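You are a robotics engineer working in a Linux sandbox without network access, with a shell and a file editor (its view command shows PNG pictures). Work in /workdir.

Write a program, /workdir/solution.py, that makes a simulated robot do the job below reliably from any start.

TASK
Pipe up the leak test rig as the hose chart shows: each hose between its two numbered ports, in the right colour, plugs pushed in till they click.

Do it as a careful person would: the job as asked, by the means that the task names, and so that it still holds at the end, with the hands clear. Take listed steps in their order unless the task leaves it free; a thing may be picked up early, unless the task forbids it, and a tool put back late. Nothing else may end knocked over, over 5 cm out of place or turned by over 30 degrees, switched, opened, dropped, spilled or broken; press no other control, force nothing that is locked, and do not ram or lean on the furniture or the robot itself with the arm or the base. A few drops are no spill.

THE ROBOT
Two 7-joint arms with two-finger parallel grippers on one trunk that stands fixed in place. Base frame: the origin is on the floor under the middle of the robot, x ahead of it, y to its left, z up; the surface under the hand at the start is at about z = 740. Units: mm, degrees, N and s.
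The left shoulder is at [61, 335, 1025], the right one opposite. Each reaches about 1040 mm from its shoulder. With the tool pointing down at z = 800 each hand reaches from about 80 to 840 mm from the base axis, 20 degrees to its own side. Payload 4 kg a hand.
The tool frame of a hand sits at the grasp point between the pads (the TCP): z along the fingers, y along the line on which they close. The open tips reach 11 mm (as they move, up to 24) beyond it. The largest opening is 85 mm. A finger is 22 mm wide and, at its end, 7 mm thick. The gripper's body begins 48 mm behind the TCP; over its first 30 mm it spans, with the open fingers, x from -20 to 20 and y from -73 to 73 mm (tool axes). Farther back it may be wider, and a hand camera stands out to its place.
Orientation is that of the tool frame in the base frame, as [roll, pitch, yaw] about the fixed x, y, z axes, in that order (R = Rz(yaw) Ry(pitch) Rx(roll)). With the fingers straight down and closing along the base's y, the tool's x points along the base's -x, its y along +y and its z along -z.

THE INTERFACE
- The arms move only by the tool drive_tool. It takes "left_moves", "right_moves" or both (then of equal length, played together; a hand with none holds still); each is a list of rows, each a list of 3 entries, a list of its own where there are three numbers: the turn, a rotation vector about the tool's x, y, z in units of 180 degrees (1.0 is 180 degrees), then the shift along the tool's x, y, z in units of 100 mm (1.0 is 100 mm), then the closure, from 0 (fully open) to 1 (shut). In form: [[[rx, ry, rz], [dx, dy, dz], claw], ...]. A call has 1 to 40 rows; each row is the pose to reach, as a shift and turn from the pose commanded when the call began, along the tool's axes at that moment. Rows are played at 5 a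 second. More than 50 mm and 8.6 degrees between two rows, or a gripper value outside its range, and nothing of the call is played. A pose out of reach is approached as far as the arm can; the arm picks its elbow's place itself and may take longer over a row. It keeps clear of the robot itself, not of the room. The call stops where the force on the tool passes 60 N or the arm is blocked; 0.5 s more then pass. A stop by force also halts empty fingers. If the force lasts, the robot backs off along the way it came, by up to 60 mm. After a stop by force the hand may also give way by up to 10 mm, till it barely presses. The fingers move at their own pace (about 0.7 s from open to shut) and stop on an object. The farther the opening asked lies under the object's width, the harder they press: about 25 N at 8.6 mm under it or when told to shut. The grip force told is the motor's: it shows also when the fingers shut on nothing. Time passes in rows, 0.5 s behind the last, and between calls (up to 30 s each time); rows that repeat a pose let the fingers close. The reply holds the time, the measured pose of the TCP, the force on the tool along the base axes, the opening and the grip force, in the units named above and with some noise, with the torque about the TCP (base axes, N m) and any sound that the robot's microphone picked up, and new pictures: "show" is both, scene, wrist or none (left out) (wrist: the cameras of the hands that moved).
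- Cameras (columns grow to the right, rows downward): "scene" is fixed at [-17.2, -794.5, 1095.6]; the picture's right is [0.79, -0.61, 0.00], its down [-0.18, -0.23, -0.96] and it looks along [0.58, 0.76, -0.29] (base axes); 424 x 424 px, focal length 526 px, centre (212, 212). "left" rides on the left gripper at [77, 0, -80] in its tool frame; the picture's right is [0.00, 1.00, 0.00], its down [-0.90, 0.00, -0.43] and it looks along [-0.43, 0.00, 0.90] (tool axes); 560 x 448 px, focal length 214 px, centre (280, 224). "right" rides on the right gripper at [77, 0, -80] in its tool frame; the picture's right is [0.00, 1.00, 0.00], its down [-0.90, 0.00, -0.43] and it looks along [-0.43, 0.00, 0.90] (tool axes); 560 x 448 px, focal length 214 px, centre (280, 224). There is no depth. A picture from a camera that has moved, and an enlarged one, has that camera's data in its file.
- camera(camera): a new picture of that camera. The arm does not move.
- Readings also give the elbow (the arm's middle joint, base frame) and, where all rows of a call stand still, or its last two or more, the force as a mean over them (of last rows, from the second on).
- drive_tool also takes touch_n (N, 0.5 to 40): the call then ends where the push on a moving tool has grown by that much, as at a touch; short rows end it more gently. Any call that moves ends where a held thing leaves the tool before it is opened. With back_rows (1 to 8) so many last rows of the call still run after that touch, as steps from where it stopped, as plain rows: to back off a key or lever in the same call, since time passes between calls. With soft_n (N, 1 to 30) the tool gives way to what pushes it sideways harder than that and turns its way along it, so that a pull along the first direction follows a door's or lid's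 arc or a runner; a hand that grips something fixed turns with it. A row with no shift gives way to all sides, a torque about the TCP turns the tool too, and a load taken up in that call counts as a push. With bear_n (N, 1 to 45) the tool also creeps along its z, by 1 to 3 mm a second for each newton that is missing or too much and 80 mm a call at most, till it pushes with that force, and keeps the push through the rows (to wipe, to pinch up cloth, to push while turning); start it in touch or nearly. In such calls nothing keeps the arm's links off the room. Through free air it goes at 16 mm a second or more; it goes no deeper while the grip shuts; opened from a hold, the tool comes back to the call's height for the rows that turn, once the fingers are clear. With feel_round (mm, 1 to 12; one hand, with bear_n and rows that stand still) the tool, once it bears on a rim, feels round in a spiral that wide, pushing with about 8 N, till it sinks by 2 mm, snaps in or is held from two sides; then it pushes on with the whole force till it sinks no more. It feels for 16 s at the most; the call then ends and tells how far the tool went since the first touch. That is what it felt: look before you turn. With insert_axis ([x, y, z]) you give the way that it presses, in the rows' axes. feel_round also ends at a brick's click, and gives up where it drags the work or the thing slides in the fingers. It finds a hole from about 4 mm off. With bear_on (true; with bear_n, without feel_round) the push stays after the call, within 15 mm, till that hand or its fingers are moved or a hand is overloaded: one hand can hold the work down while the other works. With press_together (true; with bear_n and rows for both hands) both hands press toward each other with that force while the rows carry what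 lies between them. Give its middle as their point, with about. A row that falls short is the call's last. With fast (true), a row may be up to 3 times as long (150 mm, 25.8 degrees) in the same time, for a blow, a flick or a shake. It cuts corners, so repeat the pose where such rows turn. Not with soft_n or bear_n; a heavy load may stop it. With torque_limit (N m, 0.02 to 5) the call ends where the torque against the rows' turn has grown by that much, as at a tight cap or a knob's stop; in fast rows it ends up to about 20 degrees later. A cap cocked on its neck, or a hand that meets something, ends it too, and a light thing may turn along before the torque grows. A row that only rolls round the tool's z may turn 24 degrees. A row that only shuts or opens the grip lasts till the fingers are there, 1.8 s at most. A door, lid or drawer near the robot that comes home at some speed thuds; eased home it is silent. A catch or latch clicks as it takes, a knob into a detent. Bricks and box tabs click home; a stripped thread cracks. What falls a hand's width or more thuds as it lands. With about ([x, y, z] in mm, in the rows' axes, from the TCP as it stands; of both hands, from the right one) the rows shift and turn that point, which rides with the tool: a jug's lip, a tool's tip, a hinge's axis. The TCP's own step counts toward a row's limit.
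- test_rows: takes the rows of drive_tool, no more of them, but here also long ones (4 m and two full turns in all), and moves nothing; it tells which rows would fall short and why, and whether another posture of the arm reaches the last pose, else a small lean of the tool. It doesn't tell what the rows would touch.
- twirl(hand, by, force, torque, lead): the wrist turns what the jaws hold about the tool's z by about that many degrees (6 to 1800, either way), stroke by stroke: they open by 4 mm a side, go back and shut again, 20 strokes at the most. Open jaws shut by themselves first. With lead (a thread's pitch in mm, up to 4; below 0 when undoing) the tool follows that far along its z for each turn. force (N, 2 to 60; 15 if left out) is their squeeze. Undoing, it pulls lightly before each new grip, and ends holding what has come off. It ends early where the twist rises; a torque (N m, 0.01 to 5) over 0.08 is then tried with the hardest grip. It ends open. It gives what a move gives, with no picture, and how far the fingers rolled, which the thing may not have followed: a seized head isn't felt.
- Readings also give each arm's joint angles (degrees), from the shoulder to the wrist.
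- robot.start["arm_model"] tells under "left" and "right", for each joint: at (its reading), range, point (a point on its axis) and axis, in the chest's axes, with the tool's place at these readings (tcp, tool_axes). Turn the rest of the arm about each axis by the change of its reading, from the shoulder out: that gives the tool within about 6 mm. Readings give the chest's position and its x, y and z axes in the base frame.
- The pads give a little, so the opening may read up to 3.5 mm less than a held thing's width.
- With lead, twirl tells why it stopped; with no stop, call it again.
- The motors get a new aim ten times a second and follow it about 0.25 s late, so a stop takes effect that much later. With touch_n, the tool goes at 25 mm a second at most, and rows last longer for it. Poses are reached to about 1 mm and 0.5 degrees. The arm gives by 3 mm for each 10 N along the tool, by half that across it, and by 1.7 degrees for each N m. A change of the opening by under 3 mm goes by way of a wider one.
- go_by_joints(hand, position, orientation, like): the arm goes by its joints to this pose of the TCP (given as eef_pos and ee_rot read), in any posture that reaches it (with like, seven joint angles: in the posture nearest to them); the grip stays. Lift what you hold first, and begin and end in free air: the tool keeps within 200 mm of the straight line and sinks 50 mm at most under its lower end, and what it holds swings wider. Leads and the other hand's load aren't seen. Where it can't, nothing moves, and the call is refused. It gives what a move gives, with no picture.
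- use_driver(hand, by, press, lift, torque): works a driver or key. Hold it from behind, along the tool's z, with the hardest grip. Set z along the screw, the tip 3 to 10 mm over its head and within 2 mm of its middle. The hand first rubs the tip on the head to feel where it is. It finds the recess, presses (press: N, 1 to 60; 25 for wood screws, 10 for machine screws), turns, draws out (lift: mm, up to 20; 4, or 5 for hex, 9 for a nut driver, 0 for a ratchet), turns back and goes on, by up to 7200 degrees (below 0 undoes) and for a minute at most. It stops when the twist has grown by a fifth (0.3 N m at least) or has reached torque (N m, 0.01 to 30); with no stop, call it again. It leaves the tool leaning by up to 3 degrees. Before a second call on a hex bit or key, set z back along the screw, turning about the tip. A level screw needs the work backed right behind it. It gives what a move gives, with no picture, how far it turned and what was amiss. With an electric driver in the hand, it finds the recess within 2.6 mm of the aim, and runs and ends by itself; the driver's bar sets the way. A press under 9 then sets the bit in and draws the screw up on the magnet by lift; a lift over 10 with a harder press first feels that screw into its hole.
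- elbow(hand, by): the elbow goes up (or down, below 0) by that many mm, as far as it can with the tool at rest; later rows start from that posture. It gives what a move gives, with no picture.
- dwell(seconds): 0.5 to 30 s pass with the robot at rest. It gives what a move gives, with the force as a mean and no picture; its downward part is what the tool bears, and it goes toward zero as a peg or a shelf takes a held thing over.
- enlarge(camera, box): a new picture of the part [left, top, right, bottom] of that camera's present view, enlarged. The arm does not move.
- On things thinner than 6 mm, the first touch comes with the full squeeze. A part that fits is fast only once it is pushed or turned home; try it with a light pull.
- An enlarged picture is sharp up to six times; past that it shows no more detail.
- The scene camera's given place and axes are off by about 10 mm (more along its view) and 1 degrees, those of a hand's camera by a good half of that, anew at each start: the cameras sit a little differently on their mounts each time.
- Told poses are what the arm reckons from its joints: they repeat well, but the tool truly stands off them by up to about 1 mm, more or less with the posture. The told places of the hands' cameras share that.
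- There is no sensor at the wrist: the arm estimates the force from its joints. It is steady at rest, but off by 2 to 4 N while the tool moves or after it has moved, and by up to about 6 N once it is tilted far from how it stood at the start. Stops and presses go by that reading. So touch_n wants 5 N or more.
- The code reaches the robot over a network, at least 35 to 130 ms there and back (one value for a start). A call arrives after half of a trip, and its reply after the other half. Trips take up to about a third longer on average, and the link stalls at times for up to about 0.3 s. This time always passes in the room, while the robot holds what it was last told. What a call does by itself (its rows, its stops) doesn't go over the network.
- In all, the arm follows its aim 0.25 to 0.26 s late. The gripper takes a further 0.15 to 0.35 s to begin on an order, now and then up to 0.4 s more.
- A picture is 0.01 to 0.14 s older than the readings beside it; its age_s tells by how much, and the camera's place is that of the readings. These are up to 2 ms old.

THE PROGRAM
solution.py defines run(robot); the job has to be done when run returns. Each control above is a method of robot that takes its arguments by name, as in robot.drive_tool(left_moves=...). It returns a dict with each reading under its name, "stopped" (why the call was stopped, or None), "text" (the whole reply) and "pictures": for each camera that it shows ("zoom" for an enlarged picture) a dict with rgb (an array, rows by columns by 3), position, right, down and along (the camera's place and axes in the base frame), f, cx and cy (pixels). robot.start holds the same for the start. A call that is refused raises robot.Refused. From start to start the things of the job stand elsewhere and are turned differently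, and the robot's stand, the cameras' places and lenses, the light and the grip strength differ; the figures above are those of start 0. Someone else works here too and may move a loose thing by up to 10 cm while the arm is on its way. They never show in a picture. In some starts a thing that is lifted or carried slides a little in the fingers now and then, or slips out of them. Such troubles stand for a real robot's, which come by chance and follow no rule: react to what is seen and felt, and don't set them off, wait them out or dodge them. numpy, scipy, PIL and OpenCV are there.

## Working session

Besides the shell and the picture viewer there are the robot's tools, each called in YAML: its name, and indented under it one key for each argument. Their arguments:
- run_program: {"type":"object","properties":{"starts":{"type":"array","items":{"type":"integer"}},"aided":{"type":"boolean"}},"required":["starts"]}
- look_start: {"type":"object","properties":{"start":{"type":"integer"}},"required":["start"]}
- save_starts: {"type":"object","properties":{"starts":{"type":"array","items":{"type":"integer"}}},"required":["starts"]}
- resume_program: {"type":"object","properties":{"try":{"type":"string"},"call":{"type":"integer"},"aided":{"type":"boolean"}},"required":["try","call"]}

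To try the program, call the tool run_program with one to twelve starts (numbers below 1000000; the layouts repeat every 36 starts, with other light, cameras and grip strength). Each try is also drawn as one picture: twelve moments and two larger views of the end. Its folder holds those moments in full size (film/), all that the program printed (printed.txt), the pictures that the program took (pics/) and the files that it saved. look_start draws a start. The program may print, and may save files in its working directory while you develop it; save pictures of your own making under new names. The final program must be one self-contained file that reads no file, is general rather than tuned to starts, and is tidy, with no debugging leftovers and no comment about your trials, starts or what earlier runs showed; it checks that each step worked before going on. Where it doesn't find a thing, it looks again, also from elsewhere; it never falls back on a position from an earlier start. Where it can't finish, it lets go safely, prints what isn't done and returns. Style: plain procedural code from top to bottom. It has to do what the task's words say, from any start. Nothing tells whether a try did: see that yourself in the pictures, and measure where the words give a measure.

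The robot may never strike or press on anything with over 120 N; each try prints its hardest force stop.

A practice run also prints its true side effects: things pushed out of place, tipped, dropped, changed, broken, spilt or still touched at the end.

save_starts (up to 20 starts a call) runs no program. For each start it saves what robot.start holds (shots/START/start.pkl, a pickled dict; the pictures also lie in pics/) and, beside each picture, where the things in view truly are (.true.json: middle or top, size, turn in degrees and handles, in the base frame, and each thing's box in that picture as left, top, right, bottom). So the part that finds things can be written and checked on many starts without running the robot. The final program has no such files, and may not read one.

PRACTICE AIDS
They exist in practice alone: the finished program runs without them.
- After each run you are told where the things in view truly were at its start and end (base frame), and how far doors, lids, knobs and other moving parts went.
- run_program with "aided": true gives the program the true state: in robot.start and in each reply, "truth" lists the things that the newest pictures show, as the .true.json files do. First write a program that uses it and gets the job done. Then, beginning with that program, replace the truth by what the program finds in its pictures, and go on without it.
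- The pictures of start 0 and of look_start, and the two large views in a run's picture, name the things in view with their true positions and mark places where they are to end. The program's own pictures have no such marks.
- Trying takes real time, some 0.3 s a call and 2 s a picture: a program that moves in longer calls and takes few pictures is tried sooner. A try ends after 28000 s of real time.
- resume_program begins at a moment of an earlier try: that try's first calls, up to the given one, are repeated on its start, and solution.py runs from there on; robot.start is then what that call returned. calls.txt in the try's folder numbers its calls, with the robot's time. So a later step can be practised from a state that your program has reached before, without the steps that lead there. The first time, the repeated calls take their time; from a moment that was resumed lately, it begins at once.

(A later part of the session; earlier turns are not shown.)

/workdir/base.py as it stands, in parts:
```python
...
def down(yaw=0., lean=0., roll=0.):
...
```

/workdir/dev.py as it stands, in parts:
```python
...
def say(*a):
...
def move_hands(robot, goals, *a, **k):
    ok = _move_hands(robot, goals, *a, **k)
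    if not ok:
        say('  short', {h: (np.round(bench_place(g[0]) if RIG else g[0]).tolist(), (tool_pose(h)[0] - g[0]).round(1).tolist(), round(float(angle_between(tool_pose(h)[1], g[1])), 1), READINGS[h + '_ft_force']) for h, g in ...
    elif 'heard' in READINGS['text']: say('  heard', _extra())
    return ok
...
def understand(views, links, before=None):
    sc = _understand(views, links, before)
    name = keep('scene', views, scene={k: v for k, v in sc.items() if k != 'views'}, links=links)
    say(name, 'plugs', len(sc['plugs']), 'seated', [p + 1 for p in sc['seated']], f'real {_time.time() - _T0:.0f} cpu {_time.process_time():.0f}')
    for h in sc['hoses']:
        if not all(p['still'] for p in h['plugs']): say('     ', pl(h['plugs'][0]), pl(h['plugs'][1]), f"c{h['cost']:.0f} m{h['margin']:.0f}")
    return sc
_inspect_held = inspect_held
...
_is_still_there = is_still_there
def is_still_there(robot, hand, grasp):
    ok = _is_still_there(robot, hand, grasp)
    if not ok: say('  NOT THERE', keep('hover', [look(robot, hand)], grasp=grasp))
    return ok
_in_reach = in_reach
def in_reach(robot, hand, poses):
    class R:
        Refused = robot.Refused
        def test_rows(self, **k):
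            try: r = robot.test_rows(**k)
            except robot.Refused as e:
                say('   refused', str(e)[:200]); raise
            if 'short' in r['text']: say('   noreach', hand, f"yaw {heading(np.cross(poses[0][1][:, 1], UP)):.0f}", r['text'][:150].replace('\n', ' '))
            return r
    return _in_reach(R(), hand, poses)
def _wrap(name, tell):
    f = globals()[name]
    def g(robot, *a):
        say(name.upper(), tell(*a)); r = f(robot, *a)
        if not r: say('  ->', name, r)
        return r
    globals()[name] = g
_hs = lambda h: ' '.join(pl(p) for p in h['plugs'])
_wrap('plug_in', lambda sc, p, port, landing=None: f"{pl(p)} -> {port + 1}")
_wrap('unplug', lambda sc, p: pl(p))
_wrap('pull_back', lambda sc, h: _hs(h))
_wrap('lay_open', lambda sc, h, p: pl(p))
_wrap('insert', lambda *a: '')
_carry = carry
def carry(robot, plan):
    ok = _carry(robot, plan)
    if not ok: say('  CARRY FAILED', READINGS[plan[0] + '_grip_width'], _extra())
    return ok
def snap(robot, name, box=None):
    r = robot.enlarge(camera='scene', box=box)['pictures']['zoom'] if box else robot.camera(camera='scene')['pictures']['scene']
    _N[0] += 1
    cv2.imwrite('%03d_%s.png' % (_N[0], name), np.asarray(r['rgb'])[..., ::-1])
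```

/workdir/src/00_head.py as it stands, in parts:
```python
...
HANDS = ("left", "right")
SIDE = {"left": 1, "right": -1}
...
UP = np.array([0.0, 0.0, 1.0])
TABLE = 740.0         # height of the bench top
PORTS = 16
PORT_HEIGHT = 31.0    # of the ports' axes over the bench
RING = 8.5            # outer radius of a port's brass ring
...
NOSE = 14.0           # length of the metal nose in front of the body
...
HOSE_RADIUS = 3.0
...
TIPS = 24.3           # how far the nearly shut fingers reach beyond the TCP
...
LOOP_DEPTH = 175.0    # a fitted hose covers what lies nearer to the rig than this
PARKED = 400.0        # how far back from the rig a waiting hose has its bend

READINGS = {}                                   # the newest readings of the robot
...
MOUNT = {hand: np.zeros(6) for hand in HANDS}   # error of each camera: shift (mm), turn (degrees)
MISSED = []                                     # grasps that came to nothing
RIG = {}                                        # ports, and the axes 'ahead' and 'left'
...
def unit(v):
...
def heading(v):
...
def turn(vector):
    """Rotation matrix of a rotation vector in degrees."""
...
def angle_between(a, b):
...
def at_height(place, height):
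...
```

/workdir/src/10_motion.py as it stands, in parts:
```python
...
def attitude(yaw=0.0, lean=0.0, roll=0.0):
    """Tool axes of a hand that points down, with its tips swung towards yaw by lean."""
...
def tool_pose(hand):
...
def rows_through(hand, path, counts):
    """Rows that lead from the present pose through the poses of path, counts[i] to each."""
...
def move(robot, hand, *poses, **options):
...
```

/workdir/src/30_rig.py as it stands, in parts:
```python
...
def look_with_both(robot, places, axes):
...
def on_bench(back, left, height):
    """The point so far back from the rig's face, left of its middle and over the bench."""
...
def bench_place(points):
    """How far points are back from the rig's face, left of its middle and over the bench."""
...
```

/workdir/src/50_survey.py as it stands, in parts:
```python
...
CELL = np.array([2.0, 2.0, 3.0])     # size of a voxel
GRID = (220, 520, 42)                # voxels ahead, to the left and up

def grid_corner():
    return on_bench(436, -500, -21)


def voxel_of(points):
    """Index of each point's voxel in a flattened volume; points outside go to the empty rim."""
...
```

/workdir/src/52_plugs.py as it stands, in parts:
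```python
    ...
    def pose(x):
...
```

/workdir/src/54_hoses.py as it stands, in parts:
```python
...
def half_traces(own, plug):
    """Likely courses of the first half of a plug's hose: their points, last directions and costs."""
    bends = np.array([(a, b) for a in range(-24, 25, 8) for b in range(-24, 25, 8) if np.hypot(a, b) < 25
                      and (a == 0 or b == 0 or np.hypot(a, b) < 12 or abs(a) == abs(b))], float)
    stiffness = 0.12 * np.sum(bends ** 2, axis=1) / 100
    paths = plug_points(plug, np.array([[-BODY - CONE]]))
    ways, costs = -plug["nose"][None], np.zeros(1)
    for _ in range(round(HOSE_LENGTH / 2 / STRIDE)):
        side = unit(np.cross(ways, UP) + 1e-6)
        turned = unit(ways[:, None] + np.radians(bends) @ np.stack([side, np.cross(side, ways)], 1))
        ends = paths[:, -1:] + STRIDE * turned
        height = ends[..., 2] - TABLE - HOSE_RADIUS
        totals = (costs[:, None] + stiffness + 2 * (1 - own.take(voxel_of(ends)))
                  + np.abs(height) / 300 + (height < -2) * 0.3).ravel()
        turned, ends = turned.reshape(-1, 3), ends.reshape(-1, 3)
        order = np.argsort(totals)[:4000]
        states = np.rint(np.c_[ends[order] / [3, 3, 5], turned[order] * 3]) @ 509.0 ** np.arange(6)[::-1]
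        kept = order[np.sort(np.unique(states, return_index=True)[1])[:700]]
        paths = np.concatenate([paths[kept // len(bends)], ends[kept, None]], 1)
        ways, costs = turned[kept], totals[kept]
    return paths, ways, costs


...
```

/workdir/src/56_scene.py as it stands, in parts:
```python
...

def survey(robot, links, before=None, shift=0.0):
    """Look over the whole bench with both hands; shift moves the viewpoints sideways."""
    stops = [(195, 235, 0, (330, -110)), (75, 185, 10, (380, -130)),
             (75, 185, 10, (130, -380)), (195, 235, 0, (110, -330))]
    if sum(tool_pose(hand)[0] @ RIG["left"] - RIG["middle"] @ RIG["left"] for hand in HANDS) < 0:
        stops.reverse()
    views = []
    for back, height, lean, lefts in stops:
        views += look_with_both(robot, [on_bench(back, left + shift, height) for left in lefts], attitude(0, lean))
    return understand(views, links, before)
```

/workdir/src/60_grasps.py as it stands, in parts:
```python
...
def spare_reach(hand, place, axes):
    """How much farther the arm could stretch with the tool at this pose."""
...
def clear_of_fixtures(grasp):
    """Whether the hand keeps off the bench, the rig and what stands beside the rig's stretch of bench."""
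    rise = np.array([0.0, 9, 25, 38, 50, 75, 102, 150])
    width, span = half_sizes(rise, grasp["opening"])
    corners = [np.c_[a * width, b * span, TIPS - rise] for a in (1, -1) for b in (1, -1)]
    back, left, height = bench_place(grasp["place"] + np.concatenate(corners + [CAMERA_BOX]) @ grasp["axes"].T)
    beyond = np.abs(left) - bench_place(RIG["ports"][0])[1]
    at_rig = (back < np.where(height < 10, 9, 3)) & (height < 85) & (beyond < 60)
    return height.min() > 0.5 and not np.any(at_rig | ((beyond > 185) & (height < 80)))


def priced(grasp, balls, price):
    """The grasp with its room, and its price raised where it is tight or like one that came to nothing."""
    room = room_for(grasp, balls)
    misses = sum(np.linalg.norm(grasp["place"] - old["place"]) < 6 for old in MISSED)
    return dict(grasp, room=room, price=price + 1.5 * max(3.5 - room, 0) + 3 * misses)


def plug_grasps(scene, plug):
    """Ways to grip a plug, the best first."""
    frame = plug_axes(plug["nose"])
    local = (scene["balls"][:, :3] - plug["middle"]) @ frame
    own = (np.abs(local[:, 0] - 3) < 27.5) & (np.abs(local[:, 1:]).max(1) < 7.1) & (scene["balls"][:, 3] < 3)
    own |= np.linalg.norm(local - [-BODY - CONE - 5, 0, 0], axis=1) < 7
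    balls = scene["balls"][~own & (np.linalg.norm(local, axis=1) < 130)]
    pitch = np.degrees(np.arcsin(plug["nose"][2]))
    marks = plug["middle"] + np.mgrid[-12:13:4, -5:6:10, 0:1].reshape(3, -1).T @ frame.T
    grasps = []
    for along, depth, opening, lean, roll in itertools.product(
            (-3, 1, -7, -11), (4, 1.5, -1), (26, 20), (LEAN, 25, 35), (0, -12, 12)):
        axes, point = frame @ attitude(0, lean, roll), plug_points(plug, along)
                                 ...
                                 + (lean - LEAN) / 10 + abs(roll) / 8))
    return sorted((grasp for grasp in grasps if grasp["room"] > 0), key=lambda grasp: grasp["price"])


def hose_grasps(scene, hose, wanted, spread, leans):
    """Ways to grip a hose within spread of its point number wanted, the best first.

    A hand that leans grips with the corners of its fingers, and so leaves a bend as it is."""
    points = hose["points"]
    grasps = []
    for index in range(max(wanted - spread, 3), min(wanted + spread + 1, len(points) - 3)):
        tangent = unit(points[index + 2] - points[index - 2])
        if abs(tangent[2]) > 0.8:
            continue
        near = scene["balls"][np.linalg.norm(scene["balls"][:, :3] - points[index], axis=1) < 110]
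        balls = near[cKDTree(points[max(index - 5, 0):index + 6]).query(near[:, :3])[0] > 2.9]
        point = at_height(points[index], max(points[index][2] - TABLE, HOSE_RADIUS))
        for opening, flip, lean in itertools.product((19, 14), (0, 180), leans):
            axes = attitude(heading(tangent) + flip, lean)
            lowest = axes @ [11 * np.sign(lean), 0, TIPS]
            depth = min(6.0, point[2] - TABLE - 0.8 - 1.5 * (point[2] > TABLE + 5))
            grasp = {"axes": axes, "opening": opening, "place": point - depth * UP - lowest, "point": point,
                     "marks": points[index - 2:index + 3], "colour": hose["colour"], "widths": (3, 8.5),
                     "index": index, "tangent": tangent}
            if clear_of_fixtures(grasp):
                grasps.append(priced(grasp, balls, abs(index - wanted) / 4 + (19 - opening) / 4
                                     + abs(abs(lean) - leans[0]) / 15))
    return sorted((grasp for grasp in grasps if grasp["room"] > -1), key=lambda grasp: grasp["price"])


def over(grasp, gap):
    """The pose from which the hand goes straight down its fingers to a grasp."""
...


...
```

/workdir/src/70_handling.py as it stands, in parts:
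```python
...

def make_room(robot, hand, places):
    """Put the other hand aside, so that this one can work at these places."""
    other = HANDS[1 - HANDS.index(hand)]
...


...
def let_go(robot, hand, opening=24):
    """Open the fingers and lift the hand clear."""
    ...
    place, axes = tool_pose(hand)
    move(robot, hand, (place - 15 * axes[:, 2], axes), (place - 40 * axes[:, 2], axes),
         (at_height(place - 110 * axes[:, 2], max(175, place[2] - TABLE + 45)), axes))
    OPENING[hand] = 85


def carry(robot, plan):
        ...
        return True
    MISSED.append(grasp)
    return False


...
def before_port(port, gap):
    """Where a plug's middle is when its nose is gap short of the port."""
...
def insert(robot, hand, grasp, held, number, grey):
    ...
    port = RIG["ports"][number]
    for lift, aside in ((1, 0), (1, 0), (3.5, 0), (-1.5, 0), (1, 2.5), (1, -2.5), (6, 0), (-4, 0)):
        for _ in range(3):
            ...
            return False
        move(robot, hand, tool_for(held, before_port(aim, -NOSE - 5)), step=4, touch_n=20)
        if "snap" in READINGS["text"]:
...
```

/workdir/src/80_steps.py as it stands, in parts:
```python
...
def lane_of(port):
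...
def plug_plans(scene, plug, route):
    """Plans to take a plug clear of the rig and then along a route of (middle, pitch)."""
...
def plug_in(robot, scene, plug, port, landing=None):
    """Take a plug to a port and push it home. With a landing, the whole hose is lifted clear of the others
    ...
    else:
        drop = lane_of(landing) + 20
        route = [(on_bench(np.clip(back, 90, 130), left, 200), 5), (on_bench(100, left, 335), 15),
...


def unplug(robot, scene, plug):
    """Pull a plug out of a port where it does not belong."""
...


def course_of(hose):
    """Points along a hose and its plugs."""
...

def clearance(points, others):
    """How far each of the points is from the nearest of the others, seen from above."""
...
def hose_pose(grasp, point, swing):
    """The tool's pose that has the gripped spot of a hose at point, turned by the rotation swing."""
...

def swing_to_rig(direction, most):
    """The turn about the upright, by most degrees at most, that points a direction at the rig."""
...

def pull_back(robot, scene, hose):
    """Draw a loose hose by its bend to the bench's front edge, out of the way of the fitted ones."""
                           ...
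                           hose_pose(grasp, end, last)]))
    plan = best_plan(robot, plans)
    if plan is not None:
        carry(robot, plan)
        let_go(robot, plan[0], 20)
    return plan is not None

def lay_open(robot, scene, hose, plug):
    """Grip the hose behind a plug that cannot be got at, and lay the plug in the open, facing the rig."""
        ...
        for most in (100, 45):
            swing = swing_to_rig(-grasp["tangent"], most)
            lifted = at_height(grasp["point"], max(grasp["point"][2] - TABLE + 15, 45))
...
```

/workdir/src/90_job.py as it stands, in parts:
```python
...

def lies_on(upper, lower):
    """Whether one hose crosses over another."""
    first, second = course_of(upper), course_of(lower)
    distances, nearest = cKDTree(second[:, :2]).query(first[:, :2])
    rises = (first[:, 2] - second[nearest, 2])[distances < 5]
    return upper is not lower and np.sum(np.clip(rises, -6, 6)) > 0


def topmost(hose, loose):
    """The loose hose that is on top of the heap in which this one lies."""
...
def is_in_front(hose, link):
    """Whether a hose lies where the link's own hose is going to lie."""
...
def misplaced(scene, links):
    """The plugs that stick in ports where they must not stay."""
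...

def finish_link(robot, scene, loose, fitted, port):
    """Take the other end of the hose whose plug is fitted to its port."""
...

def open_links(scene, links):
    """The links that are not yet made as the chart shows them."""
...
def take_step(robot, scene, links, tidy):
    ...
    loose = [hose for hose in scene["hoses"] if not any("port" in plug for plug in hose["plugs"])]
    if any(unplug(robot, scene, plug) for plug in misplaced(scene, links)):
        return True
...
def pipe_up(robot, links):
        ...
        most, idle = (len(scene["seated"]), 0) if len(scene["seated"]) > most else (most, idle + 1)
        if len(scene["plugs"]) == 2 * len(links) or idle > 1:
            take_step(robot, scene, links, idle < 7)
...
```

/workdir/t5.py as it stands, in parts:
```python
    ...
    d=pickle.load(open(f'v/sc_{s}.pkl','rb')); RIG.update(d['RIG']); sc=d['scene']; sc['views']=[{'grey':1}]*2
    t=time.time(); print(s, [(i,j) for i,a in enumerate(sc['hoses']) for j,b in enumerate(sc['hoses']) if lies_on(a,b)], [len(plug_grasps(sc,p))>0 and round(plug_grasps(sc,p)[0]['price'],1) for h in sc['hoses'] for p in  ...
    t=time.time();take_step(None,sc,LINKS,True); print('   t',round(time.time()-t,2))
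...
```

```bash
cd /workdir; python3 - <<'EOF'
import re
def sub(p,a,b,n=1):
    s=open(p).read(); assert s.count(a)>=1,(p,a); open(p,'w').write(s.replace(a,b) if n==0 else s.replace(a,b,n))
def between(p,a,b,new):
    s=open(p).read(); i=s.index(a); j=s.index(b,i) if b else len(s); open(p,'w').write(s[:i]+new+s[j:])
sub('src/00_head.py',"PARKED = 400.0        # how far back from the rig a waiting hose has its bend\n","")
sub('src/00_head.py',"PORTS = 16\n","EDGE = 336.0          # from the rig's face to the bench's front edge\nPORTS = 16\n")
sub('src/50_survey.py',"GRID = (220, 520, 42) ","GRID = (240, 520, 46) ")
sub('src/50_survey.py',"on_bench(436, -500, -21)","on_bench(476, -500, -33)")
sub('src/54_hoses.py',"""        totals = (costs[:, None] + stiffness + 2 * (1 - own.take(voxel_of(ends)))
                  + np.abs(height) / 300 + (height < -2) * 0.3).ravel()""","""        sunk = (height < -2) & (bench_place(ends)[0] < EDGE)
        totals = (costs[:, None] + stiffness + 2 * (1 - own.take(voxel_of(ends)))
                  + np.abs(height) / 300 + 0.3 * sunk).ravel()""")
sub('src/54_hoses.py',"        height = ends[..., 2] - TABLE - HOSE_RADIUS\n        sunk = (height < -2) & (bench_place(ends)[0] < EDGE)\n        totals = (costs[:, None] + stiffness + 2 * (1 - own.take(voxel_of(ends)))\n                  + np.abs(height) / 300 + 0.3 * sunk).ravel()",
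 "        back, _, height = bench_place(ends - HOSE_RADIUS * UP)\n        totals = (costs[:, None] + stiffness + 2 * (1 - own.take(voxel_of(ends)))\n                  + np.abs(height) / 300 + 0.3 * ((height < -2) & (back < EDGE))).ravel()")
between('src/56_scene.py',"def survey(",None,'''def hover(robot, places):
    """Bring both hands to these places, pointing down; an arm that is wound up goes by its joints."""
    if move_hands(robot, {hand: [(place, attitude())] for hand, place in zip(HANDS, places)}):
        return
    for hand, place in zip(HANDS, places):
        if not move(robot, hand, (place, attitude())):
            READINGS.update(robot.go_by_joints(hand=hand, position=place.tolist(), orientation=[180, 0, 180],
                                               like=list(robot.start[hand + "_joint angles"])))


def survey(robot, links, before=None, shift=0.0):
    """Look over the whole bench with both hands; shift moves the viewpoints sideways."""
    rows = [(190, 235, 0), (75, 185, 10), (300, 225, 0)]
    sides = [(340, -120), (120, -340)]
    if sum(bench_place(tool_pose(hand)[0])[1] for hand in HANDS) < 0:
        sides.reverse()
    hover(robot, [on_bench(190, left + shift, 235) for left in sides[0]])
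    views = []
    for lefts, order in zip(sides, (rows, rows[::-1])):
        for back, height, lean in order:
            views += look_with_both(robot, [on_bench(back, left + shift, height) for left in lefts],
                                    attitude(0, lean))
    return understand(views, links, before)
''')
sub('src/56_scene.py',"""    rows = [(190, 235, 0), (75, 185, 10), (300, 225, 0)]
    sides = [(340, -120), (120, -340)]""","""    rows = [(300, 225, 0), (190, 235, 0), (75, 185, 10)]
    sides = [(350, -120), (120, -350)]""")
sub('src/56_scene.py',"hover(robot, [on_bench(190, left + shift, 235) for left in sides[0]])","hover(robot, [on_bench(300, left + shift, 225) for left in sides[0]])")

p='src/60_grasps.py'
sub(p,"return height.min() > 0.5 and not np.any(at_rig | ((beyond > 185) & (height < 80)))","at_bench = (height < 0.5) & (back < EDGE + 8)\n    return not np.any(at_rig | at_bench | ((beyond > 185) & (height < 80)))")
sub(p,"""    misses = sum(np.linalg.norm(grasp["place"] - old["place"]) < 6 for old in MISSED)
    return dict(grasp, room=room, price=price + 1.5 * max(3.5 - room, 0) + 3 * misses)""","""    misses = sum(np.linalg.norm(grasp["point"] - point) < 12 for point in MISSED)
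    return dict(grasp, room=room, price=price + 1.5 * max(3.5 - room, 0) + 5 * misses)""")
sub(p,"""    return sorted((grasp for grasp in grasps if grasp["room"] > 0), key=lambda grasp: grasp["price"])""","""    return sorted((grasp for grasp in grasps if grasp["room"] > 0 and grasp["price"] < 10),
                  key=lambda grasp: grasp["price"])""")
between(p,"def hose_grasps(","def over(",'''def hose_grasps(scene, hose, wanted, spread, leans):
    """Ways to grip a hose within spread of its point number wanted: the two best for each way of
    holding the hand. One that leans grips with the corners of its fingers and leaves a bend as it is."""
    points = hose["points"]
    grasps = {kind: [] for kind in itertools.product((0, 180), leans)}
    for index in range(max(wanted - spread, 3), min(wanted + spread + 1, len(points) - 3)):
        point, tangent = points[index], unit(points[index + 2] - points[index - 2])
        back, _, height = bench_place(point)
        depth = min(7.0, height - 0.8) if back < EDGE + 35 else 7.0
        near = scene["balls"][np.linalg.norm(scene["balls"][:, :3] - point, axis=1) < 110]
        balls = near[cKDTree(points[max(index - 5, 0):index + 6]).query(near[:, :3])[0] > 2.9]
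        for opening, (flip, lean) in itertools.product((20, 14), grasps):
            axes = attitude(heading(tangent) + flip, lean)
            grasp = {"axes": axes, "opening": opening, "point": point, "index": index, "tangent": tangent,
                     "place": point - depth * UP - axes @ [11 * np.sign(lean), 0, TIPS],
                     "marks": points[index - 2:index + 3], "colour": hose["colour"], "widths": (2.5, 8.5)}
            if abs(tangent[2]) < 0.8 and clear_of_fixtures(grasp):
                grasp = priced(grasp, balls, abs(index - wanted) / 4 + (20 - opening) / 4
                               + abs(abs(lean) - leans[0]) / 15)
                grasps[flip, lean] += [grasp] * bool(grasp["room"] > -1)
    return [grasp for kind in grasps.values() for grasp in sorted(kind, key=lambda grasp: grasp["price"])[:2]]


''')
between(p,"def in_reach(",None,'''def in_reach(robot, hand, poses):
    """Whether the arm can go from where it is through these poses."""
    counts = [int(angle_between(a[1], b[1]) / 45) + 1 + int(np.linalg.norm(a[0] - b[0]) / 120)
              for a, b in zip([tool_pose(hand)] + poses, poses)]
    try:
        return "short" not in robot.test_rows(**{hand + "_moves": rows_through(hand, poses, counts)})["text"]
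    except robot.Refused:
        return False


def make_room(robot, hand, places):
    """Put the other hand aside, so that this one can work at these places."""
    other = HANDS[1 - HANDS.index(hand)]
    aside = max(330, max(SIDE[other] * bench_place(np.array(places))[1]) + 380)
    if SIDE[other] * bench_place(tool_pose(other)[0])[1] < aside - 30:
        hover(robot, [on_bench(260, SIDE[each] * (170 if each == hand else aside), 240) for each in HANDS])


def best_plan(robot, plans):
    """Of plans (grasp, poses that follow it), the cheapest that an arm can carry out, with its hand."""
    options = []
    for grasp, poses in plans:
        path = [over(grasp, 135), over(grasp, 0)] + poses + [lifted_off(poses[-1])]
        wound = max(abs(heading(np.cross(axes[:, 1], UP))) for _, axes in path)
        for hand in HANDS:
            spare = min(spare_reach(hand, *pose) for pose in path)
            across = max(-SIDE[hand] * place[1] for place, _ in path)
            if spare > 0 and wound < 150:
                price = grasp["price"] + max(25 - spare, 0) / 25 + across / 300 + max(wound - 100, 0) / 40
                options.append((price, hand, grasp, path))
    refused = []
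    for _, hand, grasp, path in sorted(options, key=lambda option: option[0]):
        if len(refused) < 30 and not any(hand == arm and is_like(path[1], old[1]) and is_like(path[-2], old[-2])
                                         for arm, old in refused):
            make_room(robot, hand, [place for place, _ in path])
            if in_reach(robot, hand, path + [(path[-1][0], attitude())]):
                return hand, grasp, path[2:-1]
            refused.append((hand, path))
    return None
''')
sub(p,"def in_reach(",'''def lifted_off(pose):
    """Where the hand goes, above all hoses, when it has let go at a pose."""
    place, axes = pose
    return at_height(place - 60 * axes[:, 2], max(175, place[2] - TABLE + 45)), axes


def is_like(pose, other):
    return np.linalg.norm(pose[0] - other[0]) < 20 and angle_between(pose[1], other[1]) < 9


def in_reach(''')
p='src/70_handling.py'
between(p,"def make_room(","def is_still_there","")
sub(p,"""    move(robot, hand, (place - 15 * axes[:, 2], axes), (place - 40 * axes[:, 2], axes),
         (at_height(place - 110 * axes[:, 2], max(175, place[2] - TABLE + 45)), axes))""","""    move(robot, hand, (place - 15 * axes[:, 2], axes), (place - 40 * axes[:, 2], axes), lifted_off((place, axes)))""")
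sub(p,"MISSED.append(grasp)","MISSED.append(grasp[\"point\"])")
sub(p,"((1, 0), (1, 0), (3.5, 0), (-1.5, 0), (1, 2.5), (1, -2.5), (6, 0), (-4, 0))","((1.5, 0), (1.5, 0), (4, 0), (-1, 0), (1.5, 2.5), (1.5, -2.5))")
sub(p,"before_port(aim, -NOSE - 5)), step=4, touch_n=20)","before_port(aim, -NOSE - 16)), step=3, touch_n=24)")
sub('src/00_head.py',"# grasps that came to nothing","# places where a grip came to nothing")

p='src/80_steps.py'
sub(p,"drop = lane_of(landing) + 20","drop = lane_of(landing) + 50")
between(p,"def pull_back(","def lay_open(",'''def free_lanes(scene, hose, busy):
    """The three best lanes along the bench's front edge in which to park a hose, each with its price.
    Lanes to the right of busy have work going on in front of them."""
    others = np.concatenate([course_of(other) for other in scene["hoses"] if other is not hose] + [UP[None]])
    lanes = np.arange(lane_of(-1) - 55, lane_of(0) + 105, 10)
    strips = on_bench(np.arange(205, 421, 15)[:, None], lanes[:, None, None], 0)
    prices = (np.maximum(58 - clearance(strips, others), 0).mean(1) / 3 + 0.7 * (lanes < busy)
              + np.abs(lanes - bench_place(hose["points"])[1].mean()) / 250)
    best = []
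    for price, lane in sorted(zip(prices, lanes)):
        if len(best) < 3 and all(abs(lane - other) > 45 for other, _ in best):
            best.append((lane, price))
    return best


def park(robot, scene, hose, busy):
    """Lift a loose hose by its bend till it hangs free, and lay it down at the bench's front edge
    with its plugs side by side, out of the way of the fitted hoses."""
    middle = len(hose["points"]) // 2
    bend, ends = hose["points"][middle], np.mean([plug["middle"] for plug in hose["plugs"]], axis=0)
    back, left, _ = bench_place(0.7 * ends + 0.3 * bend)
    plans = []
    for grasp, (lane, price), (depth, tilt), side in itertools.product(
            hose_grasps(scene, hose, middle, 9, (30, -30, 15, -15, 0)), free_lanes(scene, hose, busy),
            ((420, 0), (420, 18), (395, 30)), (1, -1)):
        swing = turn_onto(grasp["tangent"], side * RIG["left"])
        backwards = max(-unit(swing @ (ends - bend)) @ RIG["ahead"], 0)
        way = [(0.7 * grasp["point"] + 0.3 * ends + 130 * UP, np.eye(3)),
               (on_bench(np.clip(back, 110, 190), left, 280), np.eye(3))]
        way += [(on_bench(depth - short, lane, height), turn(tilt * part * RIG["left"]) @ swing)
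                for short, height, part in ((255, 280, 0), (255, 260, 0), (255, 240, 0), (215, 200, 0),
                                            (120, 155, 0.5), (45, 80, 1), (0, 14, 1))]
        plans.append((dict(grasp, price=grasp["price"] + price + tilt / 20 + 3 * backwards),
                      [hose_pose(grasp, *pose) for pose in way]))
    return shift(robot, plans, 20)


''')
between(p,"def swing_to_rig(","def free_lanes(",'''def turn_onto(direction, wanted, most=180):
    """The turn about the upright, by most degrees at most, that gives a direction the wanted heading."""
    return turn(UP * np.clip((heading(wanted) - heading(direction) + 180) % 360 - 180, -most, most))


''')
sub(p,'swing_to_rig(-grasp["tangent"], most)','turn_onto(-grasp["tangent"], RIG["ahead"], most)')
between(p,"def unplug(","def course_of(",'''def shift(robot, plans, opening):
    """Carry out the best of the plans and let go. False if none of them is possible."""
    plan = best_plan(robot, plans)
    if plan is not None:
        carry(robot, plan)
        let_go(robot, plan[0], opening)
    return plan is not None


def unplug(robot, scene, plug):
    """Pull a plug out of its port and lay it down."""
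    return shift(robot, plug_plans(scene, plug, [(on_bench(100, lane_of(plug["port"]), 28), 0)]), 24)


''')
between(p,"    plan = best_plan(robot, plans)\n    if plan is not None:\n        carry(robot, plan)\n        let_go(robot, plan[0], 20)",None,"    return shift(robot, plans, 20)\n")
p='src/90_job.py'
between(p,"def lies_on(","def topmost(",'''def lies_on(upper, lower):
    """Whether one hose crosses over another."""
    first, second = course_of(upper), course_of(lower)
    distances, nearest = cKDTree(second[:, :2]).query(first[:, :2])
    rises = (first[:, 2] - second[nearest, 2])[distances < 4]
    return upper is not lower and np.sum(np.clip(rises, -6, 6)) > 3


''')
between(p,"def finish_link(","def open_links(",'''def left_plug(hose):
    """The plug from which a hose that lies flat bends to the right; None if its bend stands on edge."""
    bend = hose["points"][len(hose["points"]) // 2 - 12:][:25]
    normal = unit(np.cross(bend[:-1] - bend.mean(0), bend[1:] - bend.mean(0)).sum(0))
    return hose["plugs"][int(normal[2] < 0)] if abs(normal[2]) > 0.6 else None


def finish_link(robot, scene, loose, fitted, port):
    """Take the other end of the hose whose plug is fitted to its port."""
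    for hose in scene["hoses"]:
        if any(plug is fitted for plug in hose["plugs"]):
            plug = next(plug for plug in hose["plugs"] if plug is not fitted)
            if "port" not in plug:
                upper = topmost(hose, loose)
                return (plug_in(robot, scene, plug, port)
                        or (upper is not hose and park(robot, scene, upper, lane_of(port)))
                        or lay_open(robot, scene, hose, plug) or unplug(robot, scene, fitted))
    return False


def begin_link(robot, scene, loose, link, tidy):
    """Plug the first end of a hose in; with tidy, first clear what lies on it or in front of its ports."""
    colour, a, b = link
    busy = lane_of(a) + 40
    own = sorted((hose for hose in loose if hose["colour"] == colour), key=lambda hose: (
        not is_in_front(hose, link), topmost(hose, loose) is not hose, -bench_place(hose["points"])[1].mean()))
    for hose in own:
        in_the_way = [other for other in loose if tidy and other is not hose
                      and (lies_on(other, hose) or is_in_front(other, link))]
        if any(park(robot, scene, topmost(other, loose), busy) or park(robot, scene, other, busy)
               for other in in_the_way):
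            return True
        first = left_plug(hose)
        if (first and plug_in(robot, scene, first, a, b)) or park(robot, scene, hose, busy):
            return True
        if any(plug_in(robot, scene, plug, a, b) or lay_open(robot, scene, hose, plug) for plug in hose["plugs"]):
            return True
    return False


''')
sub(p,"    if any(unplug(robot, scene, plug) for plug in misplaced(scene, links)):","    if len(scene[\"plugs\"]) == PORTS and any(unplug(robot, scene, plug) for plug in misplaced(scene, links)):")
sub(p,"len(scene[\"plugs\"]) == 2 * len(links)","len(scene[\"plugs\"]) == PORTS")
sub('dev.py',"_wrap('pull_back', lambda sc, h: _hs(h))","_wrap('park', lambda sc, h, b: _hs(h))")
sub('dev.py',"""    if not ok: say('  CARRY FAILED'""","""    if ok and plan[1].get('index'): say('  to', np.round(bench_place(plan[2][-1][0])))
    if not ok: say('  CARRY FAILED'""")
sub('dev.py',"""    if not ok:
        say('  short',""","""    if k.get('touch_n', 0) > 15:
        h = next(iter(goals)); say('  push', 'S' if 'snap' in READINGS['text'] else 'x', round(float((goals[h][-1][0] - tool_pose(h)[0]) @ RIG['ahead']) - 16, 1), 'F%.0f' % READINGS[h + '_ft_force'][0], '' if READINGS['stopped'] else 'nostop')
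    elif not ok:
        say('  short',""")
sub('dev.py',"_wrap('insert', lambda *a: '')\n","")
EOF
sed -i 's/|heard: snap|INSERT \$|short \.\*\\\[ ?\[0-9\]{1,2}\\\.0, "/"/' brief.sh; head -3 brief.sh | cut -c1-150; ./mk.sh
python3 - <<'EOF'
s=open('/workdir/t5.py').read()
s=s.replace("t=time.time(); print(s, [(i,j)","print(s,[None if left_plug(h) is None else int(np.cross(left_plug(h)['middle']-np.mean([p['middle'] for p in h['plugs']],0),h['points'][34]-h['points'][0])[2]>0) for h in sc['hoses']]); t=time.time(); print(s, [(i,j)")
s=s[:s.index("    for h in sc['hoses']:\n        for p in h['plugs']:\n            if not")]
open('/workdir/t5.py','w').write(s)
EOF
python3 t5.py 2>&1 | sed 's/np.float64//g' | cut -c1-150
```

```text
#!/bin/bash
# short log of a run dir
grep -v -E "^\[[0-9]+\]       |_held|noreach" $1/say.txt | sed -E 's/ real [0-9]+ cpu [0-9]+//; s/ [0-9]\.[0-9]{2}\/[0-9]\.[0-9]{2}\)/)/g; s/seated \[
2 [1, 1, 1, 1, 1, 1, 1, 1]
2 [(2, 1), (4, 7), (5, 1), (5, 2)] [0.0, (0.1), 0.0, 0.0, 0.0, 0.0, 0.0, 0.0, 0.0, 0.0, False, False, 0.0, 0.0, False, False]
   carry left [163. 343.   9.] None 10.8 0.0 -> [ 52. 331.  51.]
   t 0.18
4 [1, 1, 1, 1, None, 1, 1, 1]
4 [(4, 7), (6, 7)] [0.0, 0.0, 0.0, (0.0), 0.0, 0.0, 0.0, 0.0, False, False, 0.0, 0.0, 0.0, 0.0, 0.0, (8.3)]
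   carry left [253. 151.   8.] 35 0.0 7.7 -> [420. 373.  34.]
   t 0.1
8 [1, 1, 1, 1, 1, 0, 1, 1]
8 [(3, 6)] [0.0, 0.0, (0.1), (0.1), 0.0, 0.0, (3.8), 0.0, 0.0, 0.0, False, False, 0.0, 0.7, 0.0, 0.0]
   carry left [290. 291.  10.] 34 5.9 0.5 -> [420. 413.  34.]
   t 0.26
14 [1, 1, 0, 1, 1, 1, 1, 1]
14 [(2, 0), (4, 6)] [0.0, 0.0, 0.0, 0.0, False, False, 0.0, 0.0, 0.0, 0.8, 0.0, 0.0, 0.0, 0.0, 0.0, 0.0]
   carry left [297. 207.   5.] 34 4.4 0.8 -> [420. 257.  37.]
   t 0.26
19 [1, 1, 1, 1, 1, 1, 1, 1]
19 [(7, 2), (7, 3)] [0.0, 0.0, 0.0, 0.0, 0.0, 0.0, 0.0, 0.0, 0.0, 0.0, False, False, 0.0, 0.0, (2.5), 0.7]
   carry left [261. 214.  11.] 35 4.0 4.2 -> [420. 298.  34.]
   t 0.26
21 [1, 1, 1, 1, 1, 1, 1, None]
21 [(7, 5)] [0.0, 0.0, 0.0, 0.0, (8.7), (3.4), 0.0, (9.6), 0.0, 0.0, False, False, 0.0, 0.0, 0.0, 0.0]
   carry left [249. 222.   3.] 34 7.7 0.7 -> [420. 233.  39.]
   t 0.25
24 [1, 1, 1, 1, 1, 1, 1, None]
24 [(1, 2), (7, 5)] [0.0, 0.0, 0.0, (2.5), (4.0), (3.6), 0.0, (8.6), 0.0, 0.0, False, False, 0.0, 0.0, (7.5), False]
   carry left [217. 356.  44.] 32 7.7 1.9 -> [420. 243.  34.]
   t 0.26
26 [1, 1, 0, 1, 1, 1, 1, 1]
26 [] [0.0, 3.2, 0.0, 0.0, False, False, 0.0, 0.0, 0.0, 0.0, False, False, 0.0, 0.0, 0.8, 0.0]
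   carry left [311. 217.   2.] 34 7.9 0.7 -> [420. 234.  40.]
   t 0.26
29 [1, 1, 0, 1, None, 0, 1, 0]
29 [(2, 4)] [0.8, (6.7), 0.0, 0.0, False, False, 0.0, 0.0, False, False, 0.0, 0.0, 0.0, 0.0, 3.8, 3.8]
   carry left [205. 225.   6.] 34 3.7 0.8 -> [420. 408.  35.]
   t 0.26
32 [1, 1, 1, 1, 1, 1, 1, 1]
32 [] [0.0, 0.0, 0.0, 0.0, 0.0, 0.0, 0.0, 0.0, 0.0, 0.0, 0.0, 0.0, 0.0, 0.0, 0.0, 0.0]
   carry left [279. 277.   6.] 34 3.6 0.8 -> [420. 294.  35.]
   t 0.26
```

```bash
cd /workdir && ls && wc -l src/*.py && cat mk.sh && cat brief.sh && cat dev.py
```

```text
base.py
brief.sh
cal0.py
cal_0_left.pkl
cal_0_right.pkl
cal_4_left.pkl
cal_4_right.pkl
cal_9_left.pkl
cal_9_right.pkl
dev.py
e1.py
e2.py
e3.py
e4.py
e5.py
e6.py
e7.py
last.sh
mk.sh
mont.py
offl.py
pics
runs
shots
show.py
solution.py
src
start0
t1.py
t2.py
t3.py
t4.py
t5.py
t_cal.py
top.py
tr.py
tv.py
v
vis0.py
   67 src/00_head.py
   64 src/10_motion.py
  100 src/20_camera.py
  158 src/30_rig.py
   63 src/40_chart.py
   52 src/50_survey.py
  150 src/52_plugs.py
   78 src/54_hoses.py
   72 src/56_scene.py
  147 src/60_grasps.py
  112 src/70_handling.py
  138 src/80_steps.py
  125 src/90_job.py
 1326 total
#!/bin/bash
cd /workdir; cat src/*.py dev.py "$@" > solution.py; python3 -m pyflakes solution.py 2>/dev/null; python3 -c "import ast;ast.parse(open('solution.py').read())"
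#!/bin/bash
# short log of a run dir
grep -v -E "^\[[0-9]+\]       |_held|noreach" $1/say.txt | sed -E 's/ real [0-9]+ cpu [0-9]+//; s/ [0-9]\.[0-9]{2}\/[0-9]\.[0-9]{2}\)/)/g; s/seated \[([^]]*)\]/s[\1]/; s/, / /g; s/  +/ /g; s/iNone //; s/\. / /g; s/ -> True / w/; s/_scene plugs/:/; s/grip (l|r)[a-z]+/\1/; s/open /o/; s/room /r/; s/price /p/; s/tilt /t/; s/yaw /y/' | python3 -c "
import sys,re
out=''
for l in sys.stdin:
    l=l.strip(); t,_,r=l.partition(' ')
    m=re.match(r'(\d+): (\d+) s\[(.*)\]',r)
    if m: out+='\n'+t+' #'+m[1]+(' !'+m[2] if m[2]!='16' else '')+' s%d'%len(m[3].split())
    else: out+=' '+r[:${2:-130}]
print(out)"


# ---- development hooks
import os as _os, pickle as _pickle, time as _time
np.set_printoptions(precision=1, suppress=True, linewidth=200)
_T0 = _time.time()
def say(*a):
    with open('say.txt', 'a') as f: print(f"[{READINGS.get('time', 0):.0f}]", *a, file=f)
def pack(v):
    w = {k: v[k] for k in ('hand', 'grey', 'tool', 'told', 'f', 'centre')}
    w['png'] = cv2.imencode('.png', np.clip(v['rgb'] * v['grey'] + .5, 0, 255).astype(np.uint8))[1]
    return w
_N = [0]
def keep(name, views=(), **more):
    _N[0] += 1
    name = '%03d_%s' % (_N[0], name)
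    _pickle.dump(dict(views=[pack(v) for v in views], MOUNT=MOUNT, RIG=RIG, time=READINGS.get('time'), **more), open(name + '.pkl', 'wb'))
    return name
def _extra():
    return [l[:150] for l in READINGS['text'].split('\n') if not l.startswith(('left_', 'right_', 'chest', 'time')) and 'joints allow' not in l and l.strip()]
_move_hands = move_hands
def move_hands(robot, goals, *a, **k):
    ok = _move_hands(robot, goals, *a, **k)
    if k.get('touch_n', 0) > 15:
        h = next(iter(goals)); say('  push', 'S' if 'snap' in READINGS['text'] else 'x', round(float((goals[h][-1][0] - tool_pose(h)[0]) @ RIG['ahead']) - 16, 1), 'F%.0f' % READINGS[h + '_ft_force'][0], '' if READINGS['stopped'] else 'nostop')
    elif not ok:
        say('  short', {h: (np.round(bench_place(g[0]) if RIG else g[0]).tolist(), (tool_pose(h)[0] - g[0]).round(1).tolist(), round(float(angle_between(tool_pose(h)[1], g[1])), 1), READINGS[h + '_ft_force']) for h, g in ((h, p[-1]) for h, p in goals.items())}, _extra())
    elif 'heard' in READINGS['text']: say('  heard', _extra())
    return ok
def pl(p):
    b = bench_place(p['middle'])
    return f"{p['colour'][0]}({b[0]:.0f},{b[1]:.0f},{b[2]:.0f} y{heading(p['nose']):.0f} p{np.degrees(np.arcsin(p['nose'][2])):.0f} {p['score']:.2f}/{p['support']:.2f})" if 'port' not in p else f"{p['colour'][0]}#{p['port'] + 1}(out{p['out']:.1f} {p['score']:.2f}/{p['support']:.2f})"
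_understand = understand
def understand(views, links, before=None):
    sc = _understand(views, links, before)
    name = keep('scene', views, scene={k: v for k, v in sc.items() if k != 'views'}, links=links)
    say(name, 'plugs', len(sc['plugs']), 'seated', [p + 1 for p in sc['seated']], f'real {_time.time() - _T0:.0f} cpu {_time.process_time():.0f}')
    for h in sc['hoses']:
        if not all(p['still'] for p in h['plugs']): say('     ', pl(h['plugs'][0]), pl(h['plugs'][1]), f"c{h['cost']:.0f} m{h['margin']:.0f}")
    return sc
_inspect_held = inspect_held
def inspect_held(robot, hand, held, grey):
    new, view = _inspect_held(robot, hand, held, grey)
    name = keep('held', [view], before=held, after=new)
    fr = plug_axes(held['nose'], np.cross(held['nose'], [0, 1, 0]))
    say(' ', name, 'shift', (new['middle'] - held['middle']) @ fr, 'turn', np.degrees(new['nose'] @ fr)[1:], f"sup {new['support']:.2f} w {READINGS[hand + '_grip_width']}")
    return new, view
_grip = grip
def grip(robot, hand, grasp):
    w = _grip(robot, hand, grasp)
    ax = grasp['axes']
    say('  grip', hand, np.round(bench_place(grasp['point'])), f"i{grasp.get('index')} yaw {heading(np.cross(ax[:, 1], UP)):.0f} tilt {np.degrees(np.arccos(-ax[2, 2])):.0f} open {grasp['opening']} room {grasp['room']:.1f} price {grasp['price']:.1f} -> {w} {READINGS[hand + '_grip_width']}")
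    return w
_is_still_there = is_still_there
def is_still_there(robot, hand, grasp):
    ok = _is_still_there(robot, hand, grasp)
    if not ok: say('  NOT THERE', keep('hover', [look(robot, hand)], grasp=grasp))
    return ok
_in_reach = in_reach
def in_reach(robot, hand, poses):
    class R:
        Refused = robot.Refused
        def test_rows(self, **k):
            try: r = robot.test_rows(**k)
            except robot.Refused as e:
                say('   refused', str(e)[:200]); raise
            if 'short' in r['text']: say('   noreach', hand, f"yaw {heading(np.cross(poses[0][1][:, 1], UP)):.0f}", r['text'][:150].replace('\n', ' '))
            return r
    return _in_reach(R(), hand, poses)
def _wrap(name, tell):
    f = globals()[name]
    def g(robot, *a):
        say(name.upper(), tell(*a)); r = f(robot, *a)
        if not r: say('  ->', name, r)
        return r
    globals()[name] = g
_hs = lambda h: ' '.join(pl(p) for p in h['plugs'])
_wrap('plug_in', lambda sc, p, port, landing=None: f"{pl(p)} -> {port + 1}")
_wrap('unplug', lambda sc, p: pl(p))
_wrap('park', lambda sc, h, b: _hs(h))
_wrap('lay_open', lambda sc, h, p: pl(p))
_carry = carry
def carry(robot, plan):
    ok = _carry(robot, plan)
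    if ok and plan[1].get('index'): say('  to', np.round(bench_place(plan[2][-1][0])))
    if not ok: say('  CARRY FAILED', READINGS[plan[0] + '_grip_width'], _extra())
    return ok
def snap(robot, name, box=None):
    r = robot.enlarge(camera='scene', box=box)['pictures']['zoom'] if box else robot.camera(camera='scene')['pictures']['scene']
    _N[0] += 1
    cv2.imwrite('%03d_%s.png' % (_N[0], name), np.asarray(r['rgb'])[..., ::-1])
```

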